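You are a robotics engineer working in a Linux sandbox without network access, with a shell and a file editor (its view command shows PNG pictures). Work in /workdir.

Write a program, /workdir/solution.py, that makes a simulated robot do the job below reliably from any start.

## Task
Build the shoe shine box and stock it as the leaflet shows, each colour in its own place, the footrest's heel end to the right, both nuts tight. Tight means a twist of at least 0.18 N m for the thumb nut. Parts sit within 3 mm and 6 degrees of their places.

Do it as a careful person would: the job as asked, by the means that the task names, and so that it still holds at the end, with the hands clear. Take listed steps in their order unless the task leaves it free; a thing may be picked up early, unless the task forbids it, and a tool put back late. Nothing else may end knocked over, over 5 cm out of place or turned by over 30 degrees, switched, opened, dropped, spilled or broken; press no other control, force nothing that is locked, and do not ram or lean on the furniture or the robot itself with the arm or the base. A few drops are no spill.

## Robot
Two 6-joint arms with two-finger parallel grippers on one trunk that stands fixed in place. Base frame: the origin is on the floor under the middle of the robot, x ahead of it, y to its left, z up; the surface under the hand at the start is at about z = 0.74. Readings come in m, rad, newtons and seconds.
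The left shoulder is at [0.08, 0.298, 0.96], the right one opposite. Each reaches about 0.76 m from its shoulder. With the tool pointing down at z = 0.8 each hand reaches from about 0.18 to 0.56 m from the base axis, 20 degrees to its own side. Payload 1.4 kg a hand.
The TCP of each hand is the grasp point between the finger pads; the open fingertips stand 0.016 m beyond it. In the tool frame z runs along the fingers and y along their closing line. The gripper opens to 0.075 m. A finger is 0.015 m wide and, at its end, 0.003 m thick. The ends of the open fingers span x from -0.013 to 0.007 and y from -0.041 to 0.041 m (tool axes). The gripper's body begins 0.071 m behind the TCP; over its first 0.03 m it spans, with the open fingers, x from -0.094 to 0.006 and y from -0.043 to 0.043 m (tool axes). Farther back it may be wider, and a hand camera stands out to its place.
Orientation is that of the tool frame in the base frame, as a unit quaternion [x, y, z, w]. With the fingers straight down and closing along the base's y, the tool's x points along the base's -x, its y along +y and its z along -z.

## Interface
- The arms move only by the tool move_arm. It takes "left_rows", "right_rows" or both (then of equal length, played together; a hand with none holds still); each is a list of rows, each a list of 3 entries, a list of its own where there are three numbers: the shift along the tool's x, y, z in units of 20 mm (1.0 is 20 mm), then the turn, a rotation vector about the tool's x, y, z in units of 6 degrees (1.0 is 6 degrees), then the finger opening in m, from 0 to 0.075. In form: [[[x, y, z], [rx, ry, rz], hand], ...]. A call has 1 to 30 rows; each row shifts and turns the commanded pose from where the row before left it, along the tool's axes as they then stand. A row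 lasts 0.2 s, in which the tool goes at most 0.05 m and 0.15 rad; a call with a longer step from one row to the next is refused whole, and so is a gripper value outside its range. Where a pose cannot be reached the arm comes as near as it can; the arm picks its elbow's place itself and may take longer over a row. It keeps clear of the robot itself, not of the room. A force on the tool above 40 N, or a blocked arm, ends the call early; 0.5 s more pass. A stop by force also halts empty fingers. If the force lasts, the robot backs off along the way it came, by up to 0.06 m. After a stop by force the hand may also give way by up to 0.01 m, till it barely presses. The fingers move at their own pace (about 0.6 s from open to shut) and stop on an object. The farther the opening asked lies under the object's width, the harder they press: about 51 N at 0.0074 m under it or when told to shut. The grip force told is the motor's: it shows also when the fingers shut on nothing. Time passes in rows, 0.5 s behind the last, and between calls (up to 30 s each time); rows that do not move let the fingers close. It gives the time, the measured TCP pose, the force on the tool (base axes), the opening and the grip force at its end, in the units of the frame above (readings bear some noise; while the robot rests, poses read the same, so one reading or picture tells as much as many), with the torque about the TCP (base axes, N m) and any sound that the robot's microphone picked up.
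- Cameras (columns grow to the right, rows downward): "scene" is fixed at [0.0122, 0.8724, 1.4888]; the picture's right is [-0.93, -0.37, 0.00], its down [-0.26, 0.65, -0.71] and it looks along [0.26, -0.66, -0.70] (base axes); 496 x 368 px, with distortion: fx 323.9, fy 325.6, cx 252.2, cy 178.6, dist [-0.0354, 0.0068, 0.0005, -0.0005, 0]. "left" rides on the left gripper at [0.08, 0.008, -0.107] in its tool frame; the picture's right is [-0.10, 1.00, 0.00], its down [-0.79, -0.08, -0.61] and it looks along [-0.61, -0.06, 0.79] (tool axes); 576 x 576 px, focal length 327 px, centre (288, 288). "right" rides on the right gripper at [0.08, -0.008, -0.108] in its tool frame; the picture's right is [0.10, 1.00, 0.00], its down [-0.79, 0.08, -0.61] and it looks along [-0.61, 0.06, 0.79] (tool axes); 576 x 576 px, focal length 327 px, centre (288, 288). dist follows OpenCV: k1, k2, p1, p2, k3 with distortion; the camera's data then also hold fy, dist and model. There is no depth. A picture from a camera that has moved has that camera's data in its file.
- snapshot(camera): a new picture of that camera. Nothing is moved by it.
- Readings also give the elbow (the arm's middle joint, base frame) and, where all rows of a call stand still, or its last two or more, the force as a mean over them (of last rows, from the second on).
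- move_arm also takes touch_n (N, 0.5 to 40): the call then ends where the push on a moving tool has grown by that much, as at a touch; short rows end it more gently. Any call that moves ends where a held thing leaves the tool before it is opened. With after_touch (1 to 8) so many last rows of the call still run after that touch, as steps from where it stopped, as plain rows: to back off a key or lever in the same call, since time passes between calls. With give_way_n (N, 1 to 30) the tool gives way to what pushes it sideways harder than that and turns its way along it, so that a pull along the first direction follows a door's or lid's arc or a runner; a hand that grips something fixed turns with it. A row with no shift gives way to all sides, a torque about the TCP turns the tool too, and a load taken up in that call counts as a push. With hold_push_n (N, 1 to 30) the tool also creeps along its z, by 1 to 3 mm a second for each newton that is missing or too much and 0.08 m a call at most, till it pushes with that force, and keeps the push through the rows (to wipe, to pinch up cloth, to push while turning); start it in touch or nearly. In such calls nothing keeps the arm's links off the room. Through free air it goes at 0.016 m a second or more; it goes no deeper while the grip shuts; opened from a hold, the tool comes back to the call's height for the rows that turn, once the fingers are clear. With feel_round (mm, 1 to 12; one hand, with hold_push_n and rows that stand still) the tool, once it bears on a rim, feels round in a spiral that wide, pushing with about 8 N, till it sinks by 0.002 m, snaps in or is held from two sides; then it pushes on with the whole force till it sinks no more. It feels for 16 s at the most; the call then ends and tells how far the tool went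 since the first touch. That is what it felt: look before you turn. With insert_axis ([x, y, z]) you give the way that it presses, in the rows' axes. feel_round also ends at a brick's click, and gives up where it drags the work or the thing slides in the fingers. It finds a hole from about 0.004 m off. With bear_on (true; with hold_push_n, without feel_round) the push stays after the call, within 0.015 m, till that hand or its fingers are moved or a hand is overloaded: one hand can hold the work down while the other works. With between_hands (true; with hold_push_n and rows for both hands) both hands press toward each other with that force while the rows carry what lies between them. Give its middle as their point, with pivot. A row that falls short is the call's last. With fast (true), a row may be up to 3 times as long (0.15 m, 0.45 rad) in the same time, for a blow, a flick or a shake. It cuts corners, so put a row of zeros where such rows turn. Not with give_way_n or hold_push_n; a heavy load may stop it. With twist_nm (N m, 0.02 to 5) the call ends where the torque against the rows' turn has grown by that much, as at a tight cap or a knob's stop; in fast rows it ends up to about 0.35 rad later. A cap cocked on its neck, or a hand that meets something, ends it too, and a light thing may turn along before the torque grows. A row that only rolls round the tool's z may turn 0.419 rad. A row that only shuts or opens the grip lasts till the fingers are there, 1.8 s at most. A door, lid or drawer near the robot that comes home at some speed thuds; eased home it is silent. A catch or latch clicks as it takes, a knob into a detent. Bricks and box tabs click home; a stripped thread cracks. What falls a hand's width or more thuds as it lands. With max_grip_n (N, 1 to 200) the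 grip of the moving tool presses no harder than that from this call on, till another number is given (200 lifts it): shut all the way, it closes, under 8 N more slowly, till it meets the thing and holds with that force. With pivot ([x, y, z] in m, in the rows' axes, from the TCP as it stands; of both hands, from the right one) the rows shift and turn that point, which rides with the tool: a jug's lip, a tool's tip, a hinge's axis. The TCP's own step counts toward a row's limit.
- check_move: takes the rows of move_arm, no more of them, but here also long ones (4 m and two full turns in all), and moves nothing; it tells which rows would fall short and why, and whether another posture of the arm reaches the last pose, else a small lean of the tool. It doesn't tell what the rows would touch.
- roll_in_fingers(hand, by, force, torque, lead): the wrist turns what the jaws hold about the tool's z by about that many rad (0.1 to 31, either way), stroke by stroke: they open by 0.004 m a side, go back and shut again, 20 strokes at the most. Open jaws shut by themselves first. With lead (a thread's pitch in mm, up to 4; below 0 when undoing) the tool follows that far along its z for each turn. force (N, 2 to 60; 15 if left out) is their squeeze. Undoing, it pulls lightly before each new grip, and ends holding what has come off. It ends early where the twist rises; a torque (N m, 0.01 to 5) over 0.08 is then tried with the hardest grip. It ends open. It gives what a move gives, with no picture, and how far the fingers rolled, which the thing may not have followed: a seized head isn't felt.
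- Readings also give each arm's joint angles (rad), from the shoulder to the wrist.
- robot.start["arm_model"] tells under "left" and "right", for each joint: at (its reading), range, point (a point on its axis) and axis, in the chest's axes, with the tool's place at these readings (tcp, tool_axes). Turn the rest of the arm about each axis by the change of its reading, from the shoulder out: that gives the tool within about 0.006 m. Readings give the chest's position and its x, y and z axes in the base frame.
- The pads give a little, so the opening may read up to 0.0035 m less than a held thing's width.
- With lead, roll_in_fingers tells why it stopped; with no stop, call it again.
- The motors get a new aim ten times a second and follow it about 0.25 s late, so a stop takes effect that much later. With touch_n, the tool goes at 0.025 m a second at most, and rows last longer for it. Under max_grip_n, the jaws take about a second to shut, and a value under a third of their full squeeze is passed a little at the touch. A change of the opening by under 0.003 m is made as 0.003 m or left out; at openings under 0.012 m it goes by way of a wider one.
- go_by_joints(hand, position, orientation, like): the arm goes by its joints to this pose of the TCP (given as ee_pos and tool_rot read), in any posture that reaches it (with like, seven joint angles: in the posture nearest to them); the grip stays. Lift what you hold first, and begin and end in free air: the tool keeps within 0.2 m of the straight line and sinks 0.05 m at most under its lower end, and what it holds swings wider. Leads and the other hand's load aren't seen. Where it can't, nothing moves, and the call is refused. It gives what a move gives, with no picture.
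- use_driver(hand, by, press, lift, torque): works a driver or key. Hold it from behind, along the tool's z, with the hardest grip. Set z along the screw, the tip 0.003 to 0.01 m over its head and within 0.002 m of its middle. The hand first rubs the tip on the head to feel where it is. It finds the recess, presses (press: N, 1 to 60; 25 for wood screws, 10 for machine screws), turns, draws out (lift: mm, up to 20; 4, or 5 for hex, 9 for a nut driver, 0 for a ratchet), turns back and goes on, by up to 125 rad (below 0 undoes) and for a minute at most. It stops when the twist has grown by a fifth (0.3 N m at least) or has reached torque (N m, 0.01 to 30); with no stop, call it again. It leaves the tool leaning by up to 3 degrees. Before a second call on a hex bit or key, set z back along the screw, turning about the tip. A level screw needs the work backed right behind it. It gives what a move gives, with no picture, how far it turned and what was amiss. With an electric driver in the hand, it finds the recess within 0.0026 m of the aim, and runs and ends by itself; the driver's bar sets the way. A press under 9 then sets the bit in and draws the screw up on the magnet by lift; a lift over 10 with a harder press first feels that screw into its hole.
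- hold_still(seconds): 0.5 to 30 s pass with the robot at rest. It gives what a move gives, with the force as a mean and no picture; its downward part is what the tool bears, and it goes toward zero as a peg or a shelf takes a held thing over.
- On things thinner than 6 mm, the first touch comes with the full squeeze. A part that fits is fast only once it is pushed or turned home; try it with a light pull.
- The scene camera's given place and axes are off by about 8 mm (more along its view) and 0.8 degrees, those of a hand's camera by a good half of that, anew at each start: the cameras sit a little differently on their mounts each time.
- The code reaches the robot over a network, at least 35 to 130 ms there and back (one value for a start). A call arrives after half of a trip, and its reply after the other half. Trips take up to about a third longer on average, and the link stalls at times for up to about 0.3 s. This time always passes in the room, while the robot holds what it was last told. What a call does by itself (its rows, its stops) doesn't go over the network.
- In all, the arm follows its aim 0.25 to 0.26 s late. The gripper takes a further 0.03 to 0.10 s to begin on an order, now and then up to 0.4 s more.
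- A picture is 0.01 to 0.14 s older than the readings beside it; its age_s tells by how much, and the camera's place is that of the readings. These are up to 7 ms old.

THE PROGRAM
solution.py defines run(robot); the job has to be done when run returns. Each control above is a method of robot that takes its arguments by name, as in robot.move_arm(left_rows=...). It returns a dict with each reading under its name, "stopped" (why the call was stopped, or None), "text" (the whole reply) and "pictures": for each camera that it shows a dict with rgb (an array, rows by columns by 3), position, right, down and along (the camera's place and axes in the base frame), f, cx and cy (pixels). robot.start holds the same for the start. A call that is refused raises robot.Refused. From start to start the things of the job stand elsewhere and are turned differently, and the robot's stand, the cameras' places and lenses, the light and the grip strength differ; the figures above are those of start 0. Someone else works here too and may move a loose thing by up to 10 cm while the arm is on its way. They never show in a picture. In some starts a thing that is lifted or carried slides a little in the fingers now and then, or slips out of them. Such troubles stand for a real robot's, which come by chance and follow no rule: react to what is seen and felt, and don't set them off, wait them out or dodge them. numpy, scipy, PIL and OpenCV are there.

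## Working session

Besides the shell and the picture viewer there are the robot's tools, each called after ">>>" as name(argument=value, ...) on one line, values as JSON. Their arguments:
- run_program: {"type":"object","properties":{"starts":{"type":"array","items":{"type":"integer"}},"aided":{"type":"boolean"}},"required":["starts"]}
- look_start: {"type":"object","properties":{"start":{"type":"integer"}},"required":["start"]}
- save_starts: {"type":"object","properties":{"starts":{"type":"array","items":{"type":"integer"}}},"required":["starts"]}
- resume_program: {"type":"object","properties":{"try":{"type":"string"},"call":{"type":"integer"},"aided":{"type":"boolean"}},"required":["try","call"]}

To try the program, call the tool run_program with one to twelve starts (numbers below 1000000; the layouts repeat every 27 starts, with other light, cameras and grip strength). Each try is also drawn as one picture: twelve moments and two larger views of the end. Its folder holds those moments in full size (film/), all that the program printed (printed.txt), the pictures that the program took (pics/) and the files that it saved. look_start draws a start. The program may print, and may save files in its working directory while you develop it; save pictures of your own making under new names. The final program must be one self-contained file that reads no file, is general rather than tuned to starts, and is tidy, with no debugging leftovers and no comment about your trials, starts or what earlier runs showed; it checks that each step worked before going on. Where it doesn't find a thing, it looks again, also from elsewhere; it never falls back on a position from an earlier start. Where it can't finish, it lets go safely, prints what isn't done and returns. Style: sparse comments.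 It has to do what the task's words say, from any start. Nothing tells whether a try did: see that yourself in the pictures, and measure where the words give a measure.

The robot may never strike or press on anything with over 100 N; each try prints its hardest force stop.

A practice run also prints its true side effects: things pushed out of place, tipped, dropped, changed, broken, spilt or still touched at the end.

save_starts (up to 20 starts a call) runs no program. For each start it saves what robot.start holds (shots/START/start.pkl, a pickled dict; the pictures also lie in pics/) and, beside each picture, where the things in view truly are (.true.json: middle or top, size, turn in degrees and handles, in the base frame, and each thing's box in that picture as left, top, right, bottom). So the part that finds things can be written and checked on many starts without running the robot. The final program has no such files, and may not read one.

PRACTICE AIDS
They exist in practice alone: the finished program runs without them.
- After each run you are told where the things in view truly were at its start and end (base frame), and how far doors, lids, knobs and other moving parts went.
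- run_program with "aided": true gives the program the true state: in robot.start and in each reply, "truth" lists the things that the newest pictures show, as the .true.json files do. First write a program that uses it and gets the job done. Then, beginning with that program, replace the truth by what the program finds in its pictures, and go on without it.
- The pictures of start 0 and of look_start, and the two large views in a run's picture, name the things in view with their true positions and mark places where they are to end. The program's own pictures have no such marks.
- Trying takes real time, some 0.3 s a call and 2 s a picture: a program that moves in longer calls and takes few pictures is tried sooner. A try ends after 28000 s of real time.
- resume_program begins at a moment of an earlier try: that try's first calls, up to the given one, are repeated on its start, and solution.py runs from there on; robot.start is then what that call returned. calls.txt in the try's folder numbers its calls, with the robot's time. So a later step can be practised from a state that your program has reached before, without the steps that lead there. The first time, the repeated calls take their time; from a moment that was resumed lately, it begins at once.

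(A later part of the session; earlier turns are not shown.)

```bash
                    best, bar = (merit, match.pose), score * (merit + 0.15) * (leads is standing)
        if best[1] is not None:
            self.put(part, best[1], spread(1.5, 1, 1, 2 * (turns or best[1][2, 2] < 0.97)))
        return best[1] is not None

''')
sub(F,'''def make_kit():''','''def cell_of(points):
    return tuple(np.clip(np.rint((points[..., k] + at) / 0.004), 0, n - 1).astype(np.int32) for k, at, n in zip((1, 0), (0.8, 0), MAP))


def make_kit():''')
sub(F,"ROUND, TILTS = 24,","MAP = 400, 250\nROUND, TILTS = 24,")
sub(F,"""            for yaw in (0, math.pi):
                match = Match([view], self.box.shape, pose @ flat(0, 0, 0, yaw), spread(12, 14, 3, 5), lambda v: v.robot())
""","""            for yaw in (0, math.pi):
                self.box.local = pose @ flat(0, 0, 0, yaw)
                match = Match([view], self.box.shape, self.box.pose, spread(12, 14, 3, 5), self.screens(self.box))
""")
sub(F,"self.box.local, best = None, (70, None)","best = 70, self.box.local")
sub(F,"""        if best[1] is not None:
            self.put(self.box, best[1], spread(25, 0, 0, 5))
        return best[1] is not None""","""        self.box.local = best[1]
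        if best[0] > 70:
            self.put(self.box, best[1], spread(25, 0, 0, 5))
        return best[0] > 70""")
sub('src/a_geom.py','''    def outline(self, eye):''','''    @cached_property
    def halo(self):
        """Points just outside the shape, on all sides."""
        points = np.vstack([self.probes[0] + 0.012 * axis for axis in np.vstack([np.eye(3), -np.eye(3)])])
        return spread_out(points[self.distance(points) > 0.005], 24, 0.005)

    def outline(self, eye):''')
sub('src/a_geom.py','''def shifted(T, d):''','''def carried(T, points):
    return points @ np.swapaxes(T[:, :3, :3], 1, 2) + T[:, None, :3, 3]


def raised(T, height):
    T = np.array(T)
    T[..., 2, 3] += height
    return T


def shifted(T, d):''')
G='src/g_plan.py'
cut(G,"def carried(","def skewed(","")
sub(G,"Leg = namedtuple('Leg', 'merit arm grasp width skew twin', defaults=(None,) * 4)","Leg = namedtuple('Leg', 'merit arm grasp width skew twin spot taker', defaults=(None, None, (0, 0), np.eye(4), None, None))")
sub(G,"def route(self, arm, goal, margin=0.02):","def route(self, arm, goal, wary=(), margin=0.022):")
sub(G,"arm.angles, self.obstacles(arm), np.random","arm.angles, self.obstacles(arm) + list(wary), np.random")
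sub(G,"""        if best[1] is None:
            raise Trouble(f'no free way""","""        if best[1] is None and wary:
            return self.route(arm, goal)
        if best[1] is None:
            raise Trouble(f'no free way""")
cut(G,"    def hand_fit(","    def free_spots(",'''    def hand_fit(self, arm, part, grips, pose, gap, skews=((0, 0),)):
        """For each of the grips, how well it suits the part at this pose (below zero: not at all), and with which skew and twin."""
        square = pose @ part.twins[:, None] @ grips.grasps
        tools = np.array([skewed(square, *skew) for skew in skews])
        room = np.minimum(arm.solve(tools)[1], arm.solve(raised(tools, 0.03))[1] + 0.03)
        merit = np.where((room > (0.02 if part.holder else 0.05)) & (np.abs(square[..., 2, 1]) < 0.7), 0.3 + np.minimum(room, 0.3), -1.0)
        bodies = [(t.shape, t.pose) for t in self.known(part)] + [(make_trunk(), np.eye(4))] + [(part.shape, pose)] * (len(grips.widths) > 1)
        for k, (lean, yaw) in enumerate(skews):
            for width in np.unique(grips.widths):
                balls = hand_balls(round(opening_for(width, gap, (lean, yaw)) / MM))
                for height, worth in ((0, 70), (0.01, 20), (0.035, 20)):
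                    ok = (merit[k] > 0) & (grips.widths == width)
                    if ok.any():
                        free = least_gap(carried(raised(tools[k][ok], height), balls[:, :3]), balls[:, 3] * 1.06, bodies, 0.006)
                        merit[k][ok] = np.where(free > (-0.0015 if part.holder else 0.0009), merit[k][ok] + free * worth, -1)
            merit[k] *= 1 - 0.015 * math.hypot(lean, yaw)
        merit = merit.reshape(-1, len(grips.widths))
        return (merit.max(0), *np.divmod(merit.argmax(0), part.folds))

''')
cut(G,"    def plan(self","    def box_berth(",'''    def plan(self, part, end, stops, direct=True):
        """The next leg of the part's way: to the end, to a spot where it is taken anew, or into the other hand."""
        holder, skews = part.holder, SKEWS.get(part.kind, SKEWS['any']) if part.folds != ROUND else ((0, 0),)
        grips = Grips(inv(part.local)[None], np.array([holder.gap]), np.zeros(1)) if holder else part.usual if part.upright else part.spare
        if holder:
            picks = {arm: (np.array([1.0 if arm is holder else -1.0]), [0], [0]) for arm in self.arms}
        else:
            picks = {arm: self.hand_fit(arm, part, grips, part.pose, PICK_GAP, skews) for arm in self.arms}
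        ends = {arm: self.hand_fit(arm, part, part.usual, end, FREE_GAP)[0] - part.usual.costs for arm in self.arms}
        able = [arm for arm in self.arms if picks[arm][0].max() > 0]

        def first_leg(pose, spot):
            legs = [Leg(-9, None)]
            for arm in able:
                (pick, skew, here), (place, _, there) = picks[arm], self.hand_fit(arm, part, grips, pose, FREE_GAP)
                merit = np.where(np.minimum(pick, place) > 0, pick + place - grips.costs, -9)
                k = merit.argmax()
                twin = part.twins[here[k]]
                legs.append(Leg(merit[k], arm, twin @ grips.grasps[k], grips.widths[k], skews[skew[k]], part.twins[there[k]] @ inv(twin), spot))
            return max(legs, key=lambda leg: leg.merit)

        def second_leg(spot):
            fits = [(self.hand_fit(arm, part, part.usual, spot, PICK_GAP)[0], ends[arm]) for arm in self.arms]
            return max(np.where((pick > 0) & (place + part.usual.costs > 0), pick + place, -9).max() for pick, place in fits)

        def reached(arm, poses, grasps):
            return (arm.solve(poses[:, None, None] @ part.twins[::part.folds // 6 or 1, None] @ grasps)[1] > 0.1).any(1)

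        leg = first_leg(end, None) if direct else Leg(-9, None)
        best = leg.merit + 0.5, leg
        if leg.merit > (0 if holder else 1.1):
            return leg
        spots = self.free_spots(part)
        first = second = np.full(len(spots), 9.0)
        for arm in able:
            ok = picks[arm][0] > 0
            first = np.minimum(first, np.where(reached(arm, spots, grips.grasps[ok]), grips.costs[ok], 9).min(1))
        for arm in self.arms:
            ok = ends[arm] + part.usual.costs > 0
            second = np.minimum(second, np.where(reached(arm, spots, part.usual.grasps[ok]), part.usual.costs[ok], 9).min(1, initial=9))
        crowd = np.maximum(0.06 - self.floor_plan(part)(spots[:, :3, 3]), 0)
        detour = sum(np.linalg.norm(spots[:, :2, 3] - T[:2, 3], axis=1) for T in (part.pose, end))
        order = np.argsort(0.5 * first + second + 6 * crowd + detour + self.rng.uniform(0, 0.25, len(spots)))
        for k, spot in enumerate(list(stops) + list(spots[order[:24]])):
            leg = first_leg(spot, spot)
            if leg.merit > -9:
                merit = min(leg.merit + 1.5, second_leg(spot)) + 0.3 * (leg.merit - 1.5) + 0.6 * (k < len(stops))
                best = max(best, (max(merit, -8), leg), key=lambda option: option[0])
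        if best[0] <= -8:
            legs = [self.handover(arm, part, grips, picks[arm], skews, ends[self.other(arm)]) for arm in able]
            best = max([best] + [(leg.merit, leg) for leg in legs], key=lambda option: option[0])
        if best[1].merit <= -9:
            raise Trouble(f'the {part.name} cannot be reached')
        return best[1]

    def handover(self, giver, part, grips, picks, skews, ends):
        """The best leg that holds the part out in the air for the other hand."""
        taker, (pick, skew, here), back = self.other(giver), picks, frame(-0.04 * EZ)
        angles = self.rng.uniform(LIMIT[0] + 0.15, LIMIT[1] - 0.15, (150000, 6))
        tools = giver.tool_at(angles)
        ok = (np.abs(tools[:, :3, 3] - (0.38, 0, 0.97)) < (0.13, 0.16, 0.08)).all(1) & (tools[:, 2, 2] < 0.3)
        angles, tools, options = angles[ok][:1200], tools[ok][:1200], []
        gives, takes = (np.argsort(-merit - self.rng.uniform(0, 0.4, len(merit))) for merit in (pick - grips.costs, ends + 0.1 * -part.usual.costs))
        for k in [k for k in gives if pick[k] > 0][:14]:
            grasp, hand = part.twins[here[k]] @ grips.grasps[k], make_hand(round(grips.widths[k] / MM) + 8)
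            for j, twin in itertools.product(takes[:16], part.twins[::part.folds // 8 or 1]):
                D, balls = inv(grasp) @ twin @ part.usual.grasps[j], hand_balls(round((part.usual.widths[j] + PICK_GAP) / MM))
                points = carried(raised(np.array([D, D @ back, inv(back) @ D]), 2), balls[:, :3])
                free = least_gap(points, balls[:, 3], [(shape, flat(0, 0, 2)) for shape in (hand, make_stalk())], 0.015).min()
                if free > 0.003:
                    room = np.minimum(np.minimum(taker.solve(tools @ D)[1], taker.solve(tools @ D @ back)[1]), giver.solve(tools @ back)[1])
                    for i in np.argsort(-room)[:3]:
                        if room[i] > 0.1:
                            merit = pick[k] - grips.costs[k] + 0.5 * ends[j] + 60 * free + 2 * min(room[i], 0.3)
                            options.append((merit, k, grasp, i, D, part.usual.widths[j]))
        fixed = [(t.shape, t.pose) for t in self.known(part)] + [(make_trunk(), np.eye(4))]
        for merit, k, grasp, i, D, width in sorted(options, key=lambda option: -option[0])[:150]:
            pose, theirs = tools[i] @ inv(grasp), taker.solve(np.array([tools[i] @ D, tools[i] @ D @ back]))[0]
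            if min(self.clearance(giver, angles[i:i + 1], fixed)[0], self.clearance(taker, theirs, fixed).min(),
                   self.clearance(taker, theirs, giver.bodies(angles[i])[2:]).min(),
                   least_gap(apply(pose, part.shape.skin)[None], np.zeros(1), fixed)[0]) > 0.025:
                return Leg(merit, giver, grasp, grips.widths[k], skews[skew[k]], spot=pose, taker=Leg(merit, taker, grasp @ D, width))
        return Leg(-9, None)

''')
sub(G,"class Planner(World):\n    surveyed = False\n","class Planner(World):\n    surveyed, rng = False, np.random.default_rng(0)\n")
s=open(G).read()
s=s.replace("self.hand_fit(arm, self.box, path[0], PICK_GAP)[0] - self.box.costs","self.hand_fit(arm, self.box, self.box.usual, path[0], PICK_GAP)[0] - costs").replace("self.box.grasps","grasps").replace("self.box.widths","widths")
s=s.replace("""how far.\"\"\"
        options = []""","""how far.\"\"\"
        options, (grasps, widths, costs) = [], self.box.usual""")
s=s.replace('''@cache
def make_unseen():''','''@cache
def make_zone(radius_mm, height_mm):
    s = Shape(None)
    s.rod(0, 0, 0, height_mm, radius_mm, ends=(0, 0), weight=0)
    return s.done()


@cache
def make_unseen():''')
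open(G,'w').write(s)
cut('src/e_motion.py',"    def settle(","    def grip(","")
E
cat > src/h_job.py <<'E'


# ---------------------------------------------------------------- handling

def patch(pose, x0, x1, y0, y1, step=0.05):
    return apply(pose, np.array([(x, y, 0.03) for x in np.arange(x0, x1 + 0.001, step) for y in np.arange(y0, y1 + 0.001, step)]))


class Handler(Planner):
    def go(self, arm, path, pace, **options):
        stopped = arm.glide(path, pace, **options)
        if stopped:
            raise Trouble(f'the {arm.name} arm was stopped: {stopped}')

    def travel(self, arm, angles, wary=()):
        self.go(arm, self.route(arm, angles, wary), 0.034)

    def slide(self, arm, *poses, pace=0.02, **options):
        self.go(arm, arm.line(*poses), pace, **options)

    def rise(self, arm, height):
        self.slide(arm, arm.tool_at(self.lifted(arm, arm.angles, height)), pace=0.025)

    def park(self, arm):
        home = arm.solve(tool_down(0.25, 0.44 * arm.side, 1.02, 20 * arm.side, 8))[0]
        if np.abs(home - arm.angles).max() > 0.1:
            self.travel(arm, home)

    def overlook(self, arm, points, views, count, near=0.33):
        self.park(self.other(arm))
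        for _ in range(count):
            self.travel(arm, self.lookout(arm, points, views, near))
            views.append(self.picture(arm))
            for thing in [self.box] + self.trays if self.surveyed else ():
                self.track(views[-1], thing)

    def survey(self):
        views = []
        for arm in self.arms:
            arm.anchor()
            self.belief.reset(arm.hand.span, spread(0.2, 0.2, 0.05, 0.05))
        for _ in range(3):
            for arm in self.arms:
                self.overlook(arm, patch(flat(0, 0.1 * arm.side, TABLE), 0.3, 0.65, -0.3, 0.3), views, 0)
                own = [v for v in views if v.arm is arm]
                self.overlook(arm, patch(flat(0, 0.1 * arm.side, TABLE), 0.3, 0.65, -0.3, 0.3), own, 4, 0.5)
                arm.white = table_colour(own)
                views += own[-4:]
            if self.find_box(views) and self.find_fixtures(views):
                break
        else:
            raise Trouble('the box and the trays were not found')
        for arm, tray in zip(self.arms[::-1], self.trays[::-1]):
            self.overlook(arm, patch(tray.pose, -0.2, 0.3, -0.15, 0.15), views, 4)
        self.revisit(views, lambda v: [self.box] + self.trays)
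        for _ in range(3):
            self.find_parts(views)
            for arm in self.arms if any(p.local is None for p in self.parts) else ():
                self.overlook(arm, patch(self.aisle, -0.15, 0.35, *sorted((0, 0.6 * arm.side))), views, 3)
        self.surveyed = True
        return views

    def find_parts(self, views):
        missing = [p for p in self.parts if p.local is None]
        for part in missing * 2:
            if part.local is None:
                self.find(part, views, (self.aisle, -0.19, 0.42, -0.65, 0.65))
        for kind in {'brush', 'jar'} & {p.kind for p in missing}:
            self.tell_colours(kind, views)

    def lose(self, part):
        part.last, part.seat = apply(part.pose, part.shape.middle), None
        if part.holder:
            part.holder.held = None
        part.parent = part.local = None

    def seek(self, part):
        """Look for a part around where it last was, farther and farther out."""
        around, views = self.aisle[:3, 3] if part.last is None else part.last, []
        arms = sorted(self.arms, key=lambda arm: norm(around - arm.stand[:3, 3]))
        for reach, count in ((0.05, 1), (0.09, 2), (0.2, 2), (0.3, 2)):
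            for arm in arms[:count]:
                self.overlook(arm, patch(flat(*around[:2], TABLE), *(-1.6 * reach, 1.6 * reach) * 2, 0.4 * reach), views, 4 - count // 2, 0.24)
            found = self.find(part, views, (frame(around), *(-0.07 - 2 * reach, 0.07 + 2 * reach) * 2), around, reach)
            save(f'seek{CALLS[0]}', (self, views, part))
            if found:
                return
        raise Lost(f'the {part.name} was not found')

    def seek_box(self):
        views = []
        for arm in self.arms * 2:
            self.overlook(arm, patch(self.box.pose, -0.2, 0.2, -0.15, 0.15), views, 2, 0.4)
            if self.track(views[-1], self.box, 0.65, spread(4, 0, 0, 2)) or (self.find_box(views) and self.track(views[-1], self.box)):
                return
        raise Lost('the box was not found')

    def grasp(self, arm, part, grasp, width, skew=(0, 0)):
        """Look at the part from just above, go down around it and shut the fingers."""
        self.park(self.other(arm))
        tool, top = skewed(part.pose @ grasp, *skew), apply(part.pose, part.shape.skin)[:, 2].max()
        hover = max(0.04, top - tool[2, 3] + 0.035)
        arm.opening = opening_for(width, PICK_GAP, skew)
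        zone = make_zone(round(100 + part.shape.reach / MM), round((top - TABLE) / MM - 10)), flat(*part.pose[:2, 3], TABLE)
        self.travel(arm, self.lifted(arm, arm.solve(tool)[0], hover), [zone])
        view = self.picture(arm)
        for thing in self.trays + [self.box] * (part is not self.box):
            self.track(view, thing)
        if not self.track(view, part, 0.5, part.doubt(6, 1, 1 if part.upright else 4, 5)):
            self.seek_box() if part is self.box else self.lose(part)
            raise Trouble(f'the {part.name} is not where it was')
        tool = skewed(part.pose @ grasp, *skew)
        shallow = apply(tool, TIP * EZ)[2] - self.ground(tool[:2, 3]) < 0.002 and part.kind != 'nut'
        self.slide(arm, raised(tool, 0.6 * hover), raised(tool, -0.002 * shallow))
        miss = offset(arm.pose, tool)
        log('at grasp', part.name, miss * 1e3)
        if 0.003 < norm(miss[:3]) < 0.008 or (part.kind == 'nut' and norm(miss[:3]) > 0.002):
            self.slide(arm, raised(tool, 0.006), tool, pace=0.008)
            log('again', offset(arm.pose, tool) * 1e3)
        if norm(offset(arm.pose, tool)[:3]) < 0.008:
            arm.grip(0, max_grip_n=part.squeeze)
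        log('gripped', arm.gap * 1e3, arm.squeeze, offset(arm.pose, tool) * 1e3)
        if arm.opening or not -min(0.005, width / 2) < arm.gap - width < 0.005:
            arm.anchor()
            arm.grip(opening_for(width, PICK_GAP, skew))
            self.rise(arm, hover)
            self.seek_box() if part is self.box else self.lose(part)
            raise Trouble(f'the {part.name} was missed')

    def move_box(self):
        """Slide the box to where both arms reach it."""
        goal, (grasps, widths, _) = self.box_berth(), self.box.usual
        d = offset(goal, self.box.pose)
        log('box off', d * 1e3)
        if norm(d[:3]) < 0.012 and abs(d[5]) < 4 * DEG:
            return True
        path, free = self.box_path(goal, self.floor_plan(self.box))
        arm, k, count = self.box_grip(path)
        log('path', len(path), free * 1e3, arm.name, k // 14, k % 14, count)
        self.grasp(arm, self.box, grasps[k], widths[k])
        if norm(offset(path[0], self.box.pose)[:3]) < 0.015:
            hold = inv(self.box.pose) @ arm.pose
            stopped = arm.glide(arm.solve(path[1:count] @ hold)[0], 0.016, learn=False)
            aim = end = path[count - 1] @ hold
            for _ in range(3):
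                d = offset(end, arm.pose) * (1, 1, 0, 0, 0, 1)
                log('dragged', offset(end, arm.pose) * 1e3, arm.force)
                if stopped or norm(d[:3]) > 0.04 or (norm(d[:3]) < 0.004 and abs(d[5]) < 1.5 * DEG):
                    break
                aim = nudged(aim, d)
                stopped = arm.glide(arm.line(aim), 0.016, learn=False)
            arm.anchor()
            pose = arm.pose @ inv(hold)
            self.put(self.box, flat(*pose[:2, 3], TABLE, yaw_of(pose)), spread(6, 0, 0, 3))
        arm.grip(widths[k] + PICK_GAP)
        self.rise(arm, 0.07)
        if not self.track(self.picture(arm), self.box, slack=spread(15, 0, 0, 8)):
            self.seek_box()

    def take_hold(self, arm, part, grasp, scale):
        slip = offset(inv(arm.pose) @ part.pose @ grasp, np.eye(4)) * (1, 0, 1, 0, 1, 0)
        self.put(part, arm.pose @ nudged(np.eye(4), slip) @ inv(grasp), np.zeros((6, 6)), arm)
        arm.held, part.seat = part, None
        self.loosen_in_hand(part, scale)

    def pick(self, part, leg):
        self.grasp(leg.arm, part, leg.grasp, leg.width, leg.skew)
        self.take_hold(leg.arm, part, leg.grasp, 2 if any(leg.skew) or not part.upright else 1)
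        self.rise(leg.arm, 0.04)
        self.follow(self.picture(leg.arm))
        log('in hand', offset(part.local @ leg.grasp, np.eye(4)) * 1e3)

    def loosen_in_hand(self, part, scale):
        M = moved_to(part.local[:3, 3], PAD * EZ)
        self.belief.widen(part.span, M @ np.diag([1.2 * MM, 0.3 * MM, 1.2 * MM, 0.4 * DEG, 1.5 * DEG, 0.5 * DEG]) ** 2 @ M.T * scale ** 2)

    def follow(self, view):
        """Fit the held part, which may have slid or swung in the fingers."""
        arm, part = view.arm, view.arm.held
        if arm.gap < 0.002:
            raise Trouble(f'the {part.name} slipped out')
        pads, across = apply(arm.pose, PAD * EZ), arm.pose[:3, 1]
        down = across * across[2] - EZ
        starts = [frame(pads + down * sink, turn(across * swing * DEG)) @ frame(-pads) @ part.pose
                  for sink in (0, 0.009, 0.018, 0.027) for swing in (-24, -12, 0, 12, 24)]
        M = moved_to(part.pose[:3, 3], pads) @ np.kron(np.eye(2), arm.pose[:3, :3])
        self.refit(view, part, starts, M @ np.diag([3.5 * MM, 0.4 * MM, 3.5 * MM, 1 * DEG, 4 * DEG, 1 * DEG]) ** 2 @ M.T)
        if self.track(view, part, 0.4) is False:
            raise Trouble(f'the {part.name} has shifted in the fingers')

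    def observe(self, arm):
        view = self.picture(arm)
        seen = self.track(view, self.box, 0.45, spread(2, 0, 0, 1))
        for tray in self.trays:
            self.track(view, tray)
        self.follow(view)
        return seen

    def release(self, part, base, landing=None):
        """Let go, rise and see that the part stayed, or that it sank to the landing."""
        arm = part.holder
        arm.anchor()
        self.put(part, part.pose, part.doubt(1.5, 1.5, 1.5, 1.5), base)
        arm.held, bodies, width = None, self.obstacles(arm, part), arm.gap
        gaps = [g for g in (0.02, 0.014, 0.01) if self.clearance(arm, arm.angles[None], bodies, min(width + g, OPEN))[0] > 0.0012]
        arm.grip(width + (gaps + [FREE_GAP])[0])
        self.rise(arm, max(0.035, apply(part.pose, part.shape.skin)[:, 2].max() - arm.pose[2, 3] + 0.03))
        view = self.picture(arm)
        self.track(view, self.box)
        if landing is not None:
            self.refit(view, part, [base.pose @ landing], part.doubt(1, 1, 1, 1))
        if self.track(view, part, 0.5, part.doubt(3, 3, 2, 3)) is False:
            self.lose(part)

    def put_down(self, part, spot):
        arm = part.holder
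        self.travel(arm, self.lifted(arm, arm.solve(raised(spot, 0.005) @ inv(part.local))[0], 0.028))
        try:
            self.observe(arm)
        except Trouble:
            if arm.gap < 0.002:
                raise
        self.slide(arm, raised(spot, 0.008) @ inv(part.local), raised(spot, -0.003) @ inv(part.local), pace=0.008)
        self.release(part, None)

    def hand_over(self, part, leg):
        giver, (_, taker, grasp, width) = leg.arm, leg.taker[:4]
        self.travel(giver, giver.solve(leg.spot @ leg.grasp)[0])
        self.follow(self.picture(giver))
        taker.opening = opening_for(width, PICK_GAP, (0, 0))
        self.travel(taker, taker.solve(part.pose @ grasp @ frame(-0.04 * EZ))[0])
        if self.track(self.picture(taker), part, 0.45, part.doubt(3, 3, 2, 2)) is False or giver.gap < 0.002:
            raise Trouble(f'the {part.name} is not where it should be held')
        self.slide(taker, part.pose @ grasp @ frame(-0.025 * EZ), part.pose @ grasp, pace=0.012)
        log('taking', offset(taker.pose, part.pose @ grasp) * 1e3)
        taker.grip(0, max_grip_n=part.squeeze)
        log('taken', taker.gap * 1e3, giver.gap * 1e3)
        if not -min(0.005, width / 2) < taker.gap - width < 0.005:
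            taker.grip(opening_for(width, PICK_GAP, (0, 0)))
            self.slide(taker, taker.pose @ frame(-0.04 * EZ))
            raise Trouble(f'the {part.name} was missed')
        self.take_hold(taker, part, grasp, 2.5)
        giver.held = None
        giver.grip(giver.gap + 0.008)
        self.slide(giver, giver.pose @ frame(-0.04 * EZ), pace=0.012)
        self.park(giver)
        self.follow(self.picture(taker))

    def regain(self):
        """After trouble: stop pushing, see what is still held and get clear."""
        for arm in self.arms:
            arm.anchor()
            if arm.held and arm.gap < 0.002:
                self.lose(arm.held)
            if not arm.held and not arm.opening:
                arm.grip(arm.gap + PICK_GAP)
            if self.clearance(arm, arm.angles[None], self.obstacles(arm))[0] < 0.012:
                arm.glide(arm.line(arm.tool_at(self.lifted(arm, arm.angles, 0.045))), 0.015)
E
cat > src/i_job.py <<'E'


# ---------------------------------------------------------------- the job

# The leaflet's steps as (part, x, y, z, yaw, height of the rim that it passes), in the box's frame; in mm and degrees.
STEPS = ([('long divider', 0, 30, 9, 0, 40)] + [('short divider', x, 30, 9, 90, 40) for x in (44.5, -44.5)]
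         + [(f'{colour} brush', x, -0.25, 9, 0, 40) for colour, x in (('black', -89.05), ('brown', 0), ('natural', 89.05))]
         + [(name, x, 60.25, 9, 0, 40) for name, x in (('blue carton', -89.05), ('flask', 0), ('green carton', 89.05))]
         + [(f'{colour} jar', x, -63.1, 22, 0, 40) for colour, x in (('black', -75.1), ('brown', -25), ('oxblood', 25), ('neutral', 75.1))]
         + [('black dauber', -119.15, -63.1, 12, 0, 40), ('natural dauber', 119.15, -63.1, 12, 0, 40)]
         + [('upright', x, 0, 11, 0, 40) for x in (153.2, -153.2)] + [('footrest', 0, 0, 122, 0, 147.5)]
         + [('nut', x, 0, 141, 0, 147.5) for x in (-153.3, 153.3)])
LOOSE = ('brush', 'carton', 'flask')
BOARD = 0.134


class Job(Handler):
    def error(self, part, goal):
        """Where the part is, as a nudge from its goal; both are in the box's frame."""
        pose = inv(self.box.pose) @ part.pose
        d = offset(pose, goal)
        if part.folds == ROUND:
            d[3:] = cross(EZ, pose[:3, 2]) if pose[2, 2] > 0 else EX
        return d

    def sits(self, part, seat):
        for goal in seat @ part.twins[:1 if part.folds == ROUND else 2]:
            d = np.abs(self.error(part, goal))
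            if part.kind in LOOSE and norm(d[:2]) < 0.0023 and d[2] < 0.005 and d[3:].max() < 4 * DEG:
                return True
            if part.kind not in LOOSE and norm(d[:2]) < 0.004 and d[2] < 0.005 and d[3:].max() < 5 * DEG:
                return True
        return False

    def feel_in(self, arm):
        arm.anchor()
        rows = [[[0, 0, 0], [0, 0, 0], arm.opening]] * 3
        self.call('move_arm', **{arm.name + '_rows': rows}, hold_push_n=5, feel_round=3, insert_axis=(-arm.pose[2, :3]).tolist())
        arm.anchor()

    def put_in(self, part, goal, depth):
        """Lower the held part by depth into its seat in the box, and let go."""
        arm, loose = part.holder, part.kind in LOOSE

        def error():
            return self.error(part, goal)

        def tool(height):
            return self.box.pose @ raised(goal, height) @ inv(part.local)

        self.travel(arm, self.lifted(arm, arm.solve(tool(depth + 0.005))[0], 0.026))
        for attempt in range(4):
            if self.observe(arm) is False:
                self.seek_box()
                raise Trouble('the box had moved')
            for _ in range(4):
                if arm.solve(np.array([tool(0), tool(depth)]))[1].min() < 0.01:
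                    raise Trouble(f'the {part.name} cannot be put in as it is held')
                self.slide(arm, tool(depth + 0.006))
                self.observe(arm)
                log('low', error() * 1e3)
                if norm(error()[:2]) < (0.002 if loose else 0.0013) and abs(error()[2] - depth - 0.006) < 0.007:
                    break
            self.slide(arm, tool(depth - 0.008), pace=0.005)
            log('tried', error() * 1e3, arm.force)
            if depth - 0.004 < error()[2] < depth + 0.005 and not loose:
                self.feel_in(arm)
                log('felt', error() * 1e3, arm.force)
            for sink in (0.004, 0.025):
                if 0.002 + 0.1 * sink < error()[2] < depth - 0.004:
                    self.slide(arm, tool(-sink), pace=0.008, learn=False)
                    log('down', error() * 1e3, arm.force)
            self.loosen(self.box, spread(0.4, 0, 0, 0.15))
            self.loosen_in_hand(part, 0.4)
            self.observe(arm)
            log('seen', error() * 1e3)
            for _ in range(3):
                if loose and error()[2] < 0.005 and norm(error()[:2]) > 0.0014:
                    self.slide(arm, tool(0.005), tool(-0.002), pace=0.004)
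                    log('centred', error() * 1e3)
            if error()[2] < (0.004 if loose else max(0.0035, depth - 0.012)) and norm(error()[:2]) < 0.004:
                return self.release(part, self.box, goal)
            arm.anchor()
            self.slide(arm, raised(arm.pose, max(0.012, depth + 0.014 - error()[2])), pace=0.012)
        raise Trouble(f'the {part.name} does not go in')

    def advance(self, part, seat, depth, direct):
        """Bring the part one leg nearer to its seat; tells whether it is there."""
        if part.local is None:
            self.seek(part)
        if not part.holder and self.sits(part, seat):
            self.put(part, part.pose, part.doubt(0.7, 0.7, 0.7, 0.7), self.box)
            part.seat = seat
            return True
        x, stops = seat[0, 3], []
        if part.kind == 'upright' and x > 0 and part.parent is not self.box:
            stops = [flat(-x, 0, seat[2, 3])]
        if part.kind == 'nut' and part.pose[2, 3] < TABLE + 0.1:
            stops = [flat(u, 0, BOARD + 0.0078) for u in (0, -0.05)]
        leg = self.plan(part, self.box.pose @ seat, [self.box.pose @ stop for stop in stops], direct or not part.holder)
        log('PLAN', part.name, leg.merit, leg.arm.name, leg.grasp[:3, 3] * 1e3, math.acos(-leg.grasp[2, 2]) / DEG, leg.skew, leg.spot is not None and leg.spot[:3, 3] * 1e3, leg.taker is not None)
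        if not part.holder:
            self.pick(part, leg)
        if leg.taker:
            self.hand_over(part, leg)
        elif leg.spot is None:
            self.put_in(part, seat @ leg.twin, depth)
            log('RESULT', part.name, part.local is not None and self.error(part, seat @ leg.twin) * 1e3)
        elif part.kind == 'upright' and leg.spot[2, 3] > TRAY + 0.003:
            self.put_in(part, stops[0] @ leg.twin, depth)
        else:
            self.put_down(part, leg.spot @ leg.twin)

    def persist(self, what, action, most=12):
        """Repeat an action till it tells that it is done, getting over troubles on the way."""
        troubles = 0
        for _ in range(most):
            try:
                if action(troubles):
                    return
            except (Trouble, self.robot.Refused) as trouble:
                log('TROUBLE', what, trouble)
                troubles += 1
                self.regain()
        raise Lost(f'the {what} could not be done')

    def install(self, name, x, y, z, yaw, rim):
        seat = flat(x * MM, y * MM, z * MM, yaw * DEG)
        end = apply(self.box.pose, seat[:3, 3])
        part = min((p for p in self.parts if p.name == name and p.seat is None), key=lambda p: 9 if p.local is None else norm(p.pose[:3, 3] - end))
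        self.persist(name, lambda troubles: self.advance(part, seat, (rim - z) * MM, troubles % 3 < 2))
        if part.kind == 'nut':
            self.persist('nut', lambda _: self.tighten(part))

    def stroke(self, nut):
        """The arm and the headings over which it turns the nut farthest."""
        best, yaws = (0, None, None), -np.arange(72) * 10 * DEG
        tools = np.array([self.box.pose @ flat(nut.seat[0, 3], 0, BOARD + 0.011, yaw) @ frame(R=DOWN) @ frame(-PAD * EZ) for yaw in yaws])
        for arm in self.arms:
            (angles, room), bodies = arm.solve(tools), [(t.shape, t.pose) for t in self.known(nut)] + [(make_trunk(), np.eye(4))]
            fine = (np.minimum(room, arm.solve(raised(tools, 0.025))[1]) > 0.06) & (np.diff(angles[:, 5], prepend=-9) > 0)
            fine &= self.clearance(arm, angles, bodies, 0.025) > 0.0005
            free = self.clearance(arm, angles, bodies, 0.036) > 0.002
            for k in np.flatnonzero(fine[:36] & free[:36]):
                n = np.cumprod(fine[k:k + 20]).sum()
                best = max(best, (n + 3 * free[k + n - 1] + room[k:k + n].min(), arm, yaws[k:k + n]), key=lambda b: b[0])
        if best[0] < 5:
            raise Trouble('the nut cannot be reached')
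        return best[1:]

    def tighten(self, nut):
        arm, yaws = self.stroke(nut)
        log('stroke', arm.name, yaws[[0, -1]] / DEG)
        self.park(self.other(arm))

        def tool(yaw, height=0.0):
            x, y, z = nut.local[:3, 3]
            return self.box.pose @ flat(x, y, max(z + 0.0095, BOARD + 0.011) + height, yaw) @ frame(R=DOWN) @ frame(-PAD * EZ)

        arm.opening = 0.036
        self.travel(arm, arm.solve(tool(yaws[0], 0.025))[0])
        for k in range(30):
            view = self.picture(arm)
            self.track(view, self.box, 0.45, spread(2, 0, 0, 1))
            self.loosen(nut, spread(0.3, 0.7, 0.3, 0))
            if self.track(view, nut, 0.5, spread(1.5, 3, 2, 0)) is False:
                raise Lost('the nut is not on its stud')
            self.slide(arm, tool(yaws[0], 0.012), tool(yaws[0]), pace=0.012)
            miss = offset(arm.pose, tool(yaws[0]))
            arm.grip(0, max_grip_n=20)
            gap = arm.gap
            stopped = arm.glide(arm.line(*[tool(yaw, -0.003) for yaw in yaws[1:]]), 0.03, learn=False, twist_nm=0.15)
            log('turned', k, self.error(nut, nut.seat) * 1e3, miss[:3] * 1e3, gap * 1e3, offset(arm.pose, tool(yaws[-1])) * 1e3, self.robot.last[arm.name + '_torque'][2] * 1e3, self.robot.last['clock'])
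            tight = False
            if stopped:
                arm.grip(0, max_grip_n=200)
                for _ in range(12):
                    start = arm.pose
                    axis = apply(self.box.pose, nut.local[:3, 3])
                    goal = frame(axis) @ flat(0, 0, 0, -0.06) @ frame(-axis) @ start
                    arm.glide(arm.line(goal), 0.004, learn=False)
                    arm.send([arm.aim] * 3)
                    torque = self.robot.last[arm.name + '_torque'][2]
                    log('snug', offset(arm.pose, start) * 1e3, (arm.aim - arm.q) * 1e3, torque * 1e3, arm.force)
                    if abs(torque) > 0.4:
                        tight = True
                        break
            arm.anchor()
            arm.grip(0.036)
            yaw = yaw_of(inv(self.box.pose) @ arm.pose @ frame(R=DOWN))
            back = [a for a in yaws[::-1] if a > yaws[0] - (yaws[0] - yaw) % (2 * math.pi)] or yaws[:1]
            self.slide(arm, raised(arm.pose, 0.02), *[tool(a, 0.025) for a in ([] if tight else back)], pace=0.03)
            if tight:
                self.track(self.picture(arm), nut, 0.5, spread(1.5, 3, 2, 0))
                log('TIGHT', self.error(nut, nut.seat) * 1e3)
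                return True
        raise Lost('the nut does not get tight')
E
python3 - <<'E'
s=open('/workdir/src/g_plan.py').read()
s=s.replace('''class Trouble(Exception):
    pass
''','''class Trouble(Exception):
    """A step failed, and may be tried again."""


class Lost(Exception):
    """The job cannot go on."""
''')
open('/workdir/src/g_plan.py','w').write(s)
s=open('/workdir/src/h_job.py').read()
s=s.replace("                self.overlook(arm, patch(flat(0, 0.1 * arm.side, TABLE), 0.3, 0.65, -0.3, 0.3), views, 0)\n","")
open('/workdir/src/h_job.py','w').write(s)
E
cat > dev/x6.py <<'E'
def run(robot):
    job = Job(Spy(robot))
    views = job.survey()
    log('missing', [p.name for p in job.parts if p.local is None])
    job.persist('box', lambda _: job.move_box()); save('box', job)
    bad = []
    for i in ORDER:
        try:
            job.install(*STEPS[i]); save(f's{i + 1}', job)
        except Lost as e:
            log('FAIL', STEPS[i][0], repr(e)); bad.append(str(e)); save('fail', job)
            if any(a.held for a in job.arms) or STEPS[i][0] in ('long divider', 'upright', 'footrest'): break
            job.regain()
    for arm in job.arms: job.park(arm)
    print('failed', bad, f'{time.time() - T0:.0f}s')
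E
echo "ORDER = range(15,20)" > tmp/o.py; ./mk.sh dev/x6.py tmp/o.py; python3 -m pyflakes solution.py 2>/dev/null | head
cat > dev/pl.py <<'E'
exec(open('/workdir/dev/off.py').read())
def fresh(job):
    for p in job.parts+[job.box]:
        f=Part(p.kind); p.usual,p.spare,p.squeeze,p.shape=f.usual,f.spare,f.squeeze,f.shape; p.last=getattr(p,'last',None)
    job.__class__=Job
    return job
def show(part,leg,t): log(part.name,leg.merit,leg.arm.name,leg.grasp[:3,3]*1e3,math.acos(-leg.grasp[2,2])/DEG,leg.skew,leg.spot is not None and leg.spot[:3,3]*1e3,leg.taker is not None and leg.taker.grasp[:3,3]*1e3,f'{time.time()-t:.1f}s')
if __name__=='__main__' and len(sys.argv)>1:
  for run in sys.argv[1:]:
    job=fresh(restore(glob.glob(f'/workdir/runs/{run}*/box.pk')[0])); print(run)
    for name,x,y,z,yaw,rim in STEPS:
        seat=flat(x*MM,y*MM,z*MM,yaw*DEG); end=job.box.pose@seat
        part=min((p for p in job.parts if p.name==name and p.seat is None),key=lambda p:norm(p.pose[:3,3]-end[:3,3]))
        for k in range(3):
            stops=[flat(-x*MM,0,z*MM)]*(name=='upright' and x>0 and k==0)+[flat(u,0,.1418) for u in (0,-.05) if name=='nut' and k==0]
            t=time.time(); leg=job.plan(part,end,[job.box.pose@s for s in stops])
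            if leg.spot is not None or leg.merit<1.4: show(part,leg,t)
            job.put(part,(end if leg.spot is None else leg.spot)@leg.twin,np.zeros((6,6)),job.box)
            if leg.spot is None: part.seat=seat; break
        if name=='nut': a,y=job.stroke(part); print(a.name,y[[0,-1]]/DEG)
E
export OMP_NUM_THREADS=1 OPENBLAS_NUM_THREADS=1; python3 dev/pl.py 016_start14 017_start25
```

```text
2334 solution.py
016_start14
blue carton 1.3 right [ 5.4 -0.  47.9] 42.0 (0, 0) False False 0.1s
green carton -0.0 right [-34.1   0.   51.8] 62.0 (0, -18) [ 540. -400.  744.] False 1.3s
upright 1.9 left [ 0.   2.9 87.5] 21.0 (0, 0) [462.4 134.6 751. ] False 1.1s
left [-180. -270.]
nut 1.6 left [-0.  -2.9 18.5] 21.0 (0, 0) [465.1 -18.6 881.8] False 4.5s
right [-150. -340.]
017_start25
short divider 1.3 left [-36.9   0.   30.5] 21.0 (5, 0) [ 320. -140.  740.] False 0.8s
green carton 1.0 right [-31.6   0.   48.6] 35.0 (12, -18) [ 480. -440.  744.] False 2.2s
upright 1.9 left [ 0.   2.9 87.5] 21.0 (0, 0) [434.2  34.4 751. ] False 3.2s
left [-190. -240.]
nut 1.1 right [-1.4 -5.2 16.9] 42.0 (0, 0) False False 0.4s
right [-170. -360.]
```

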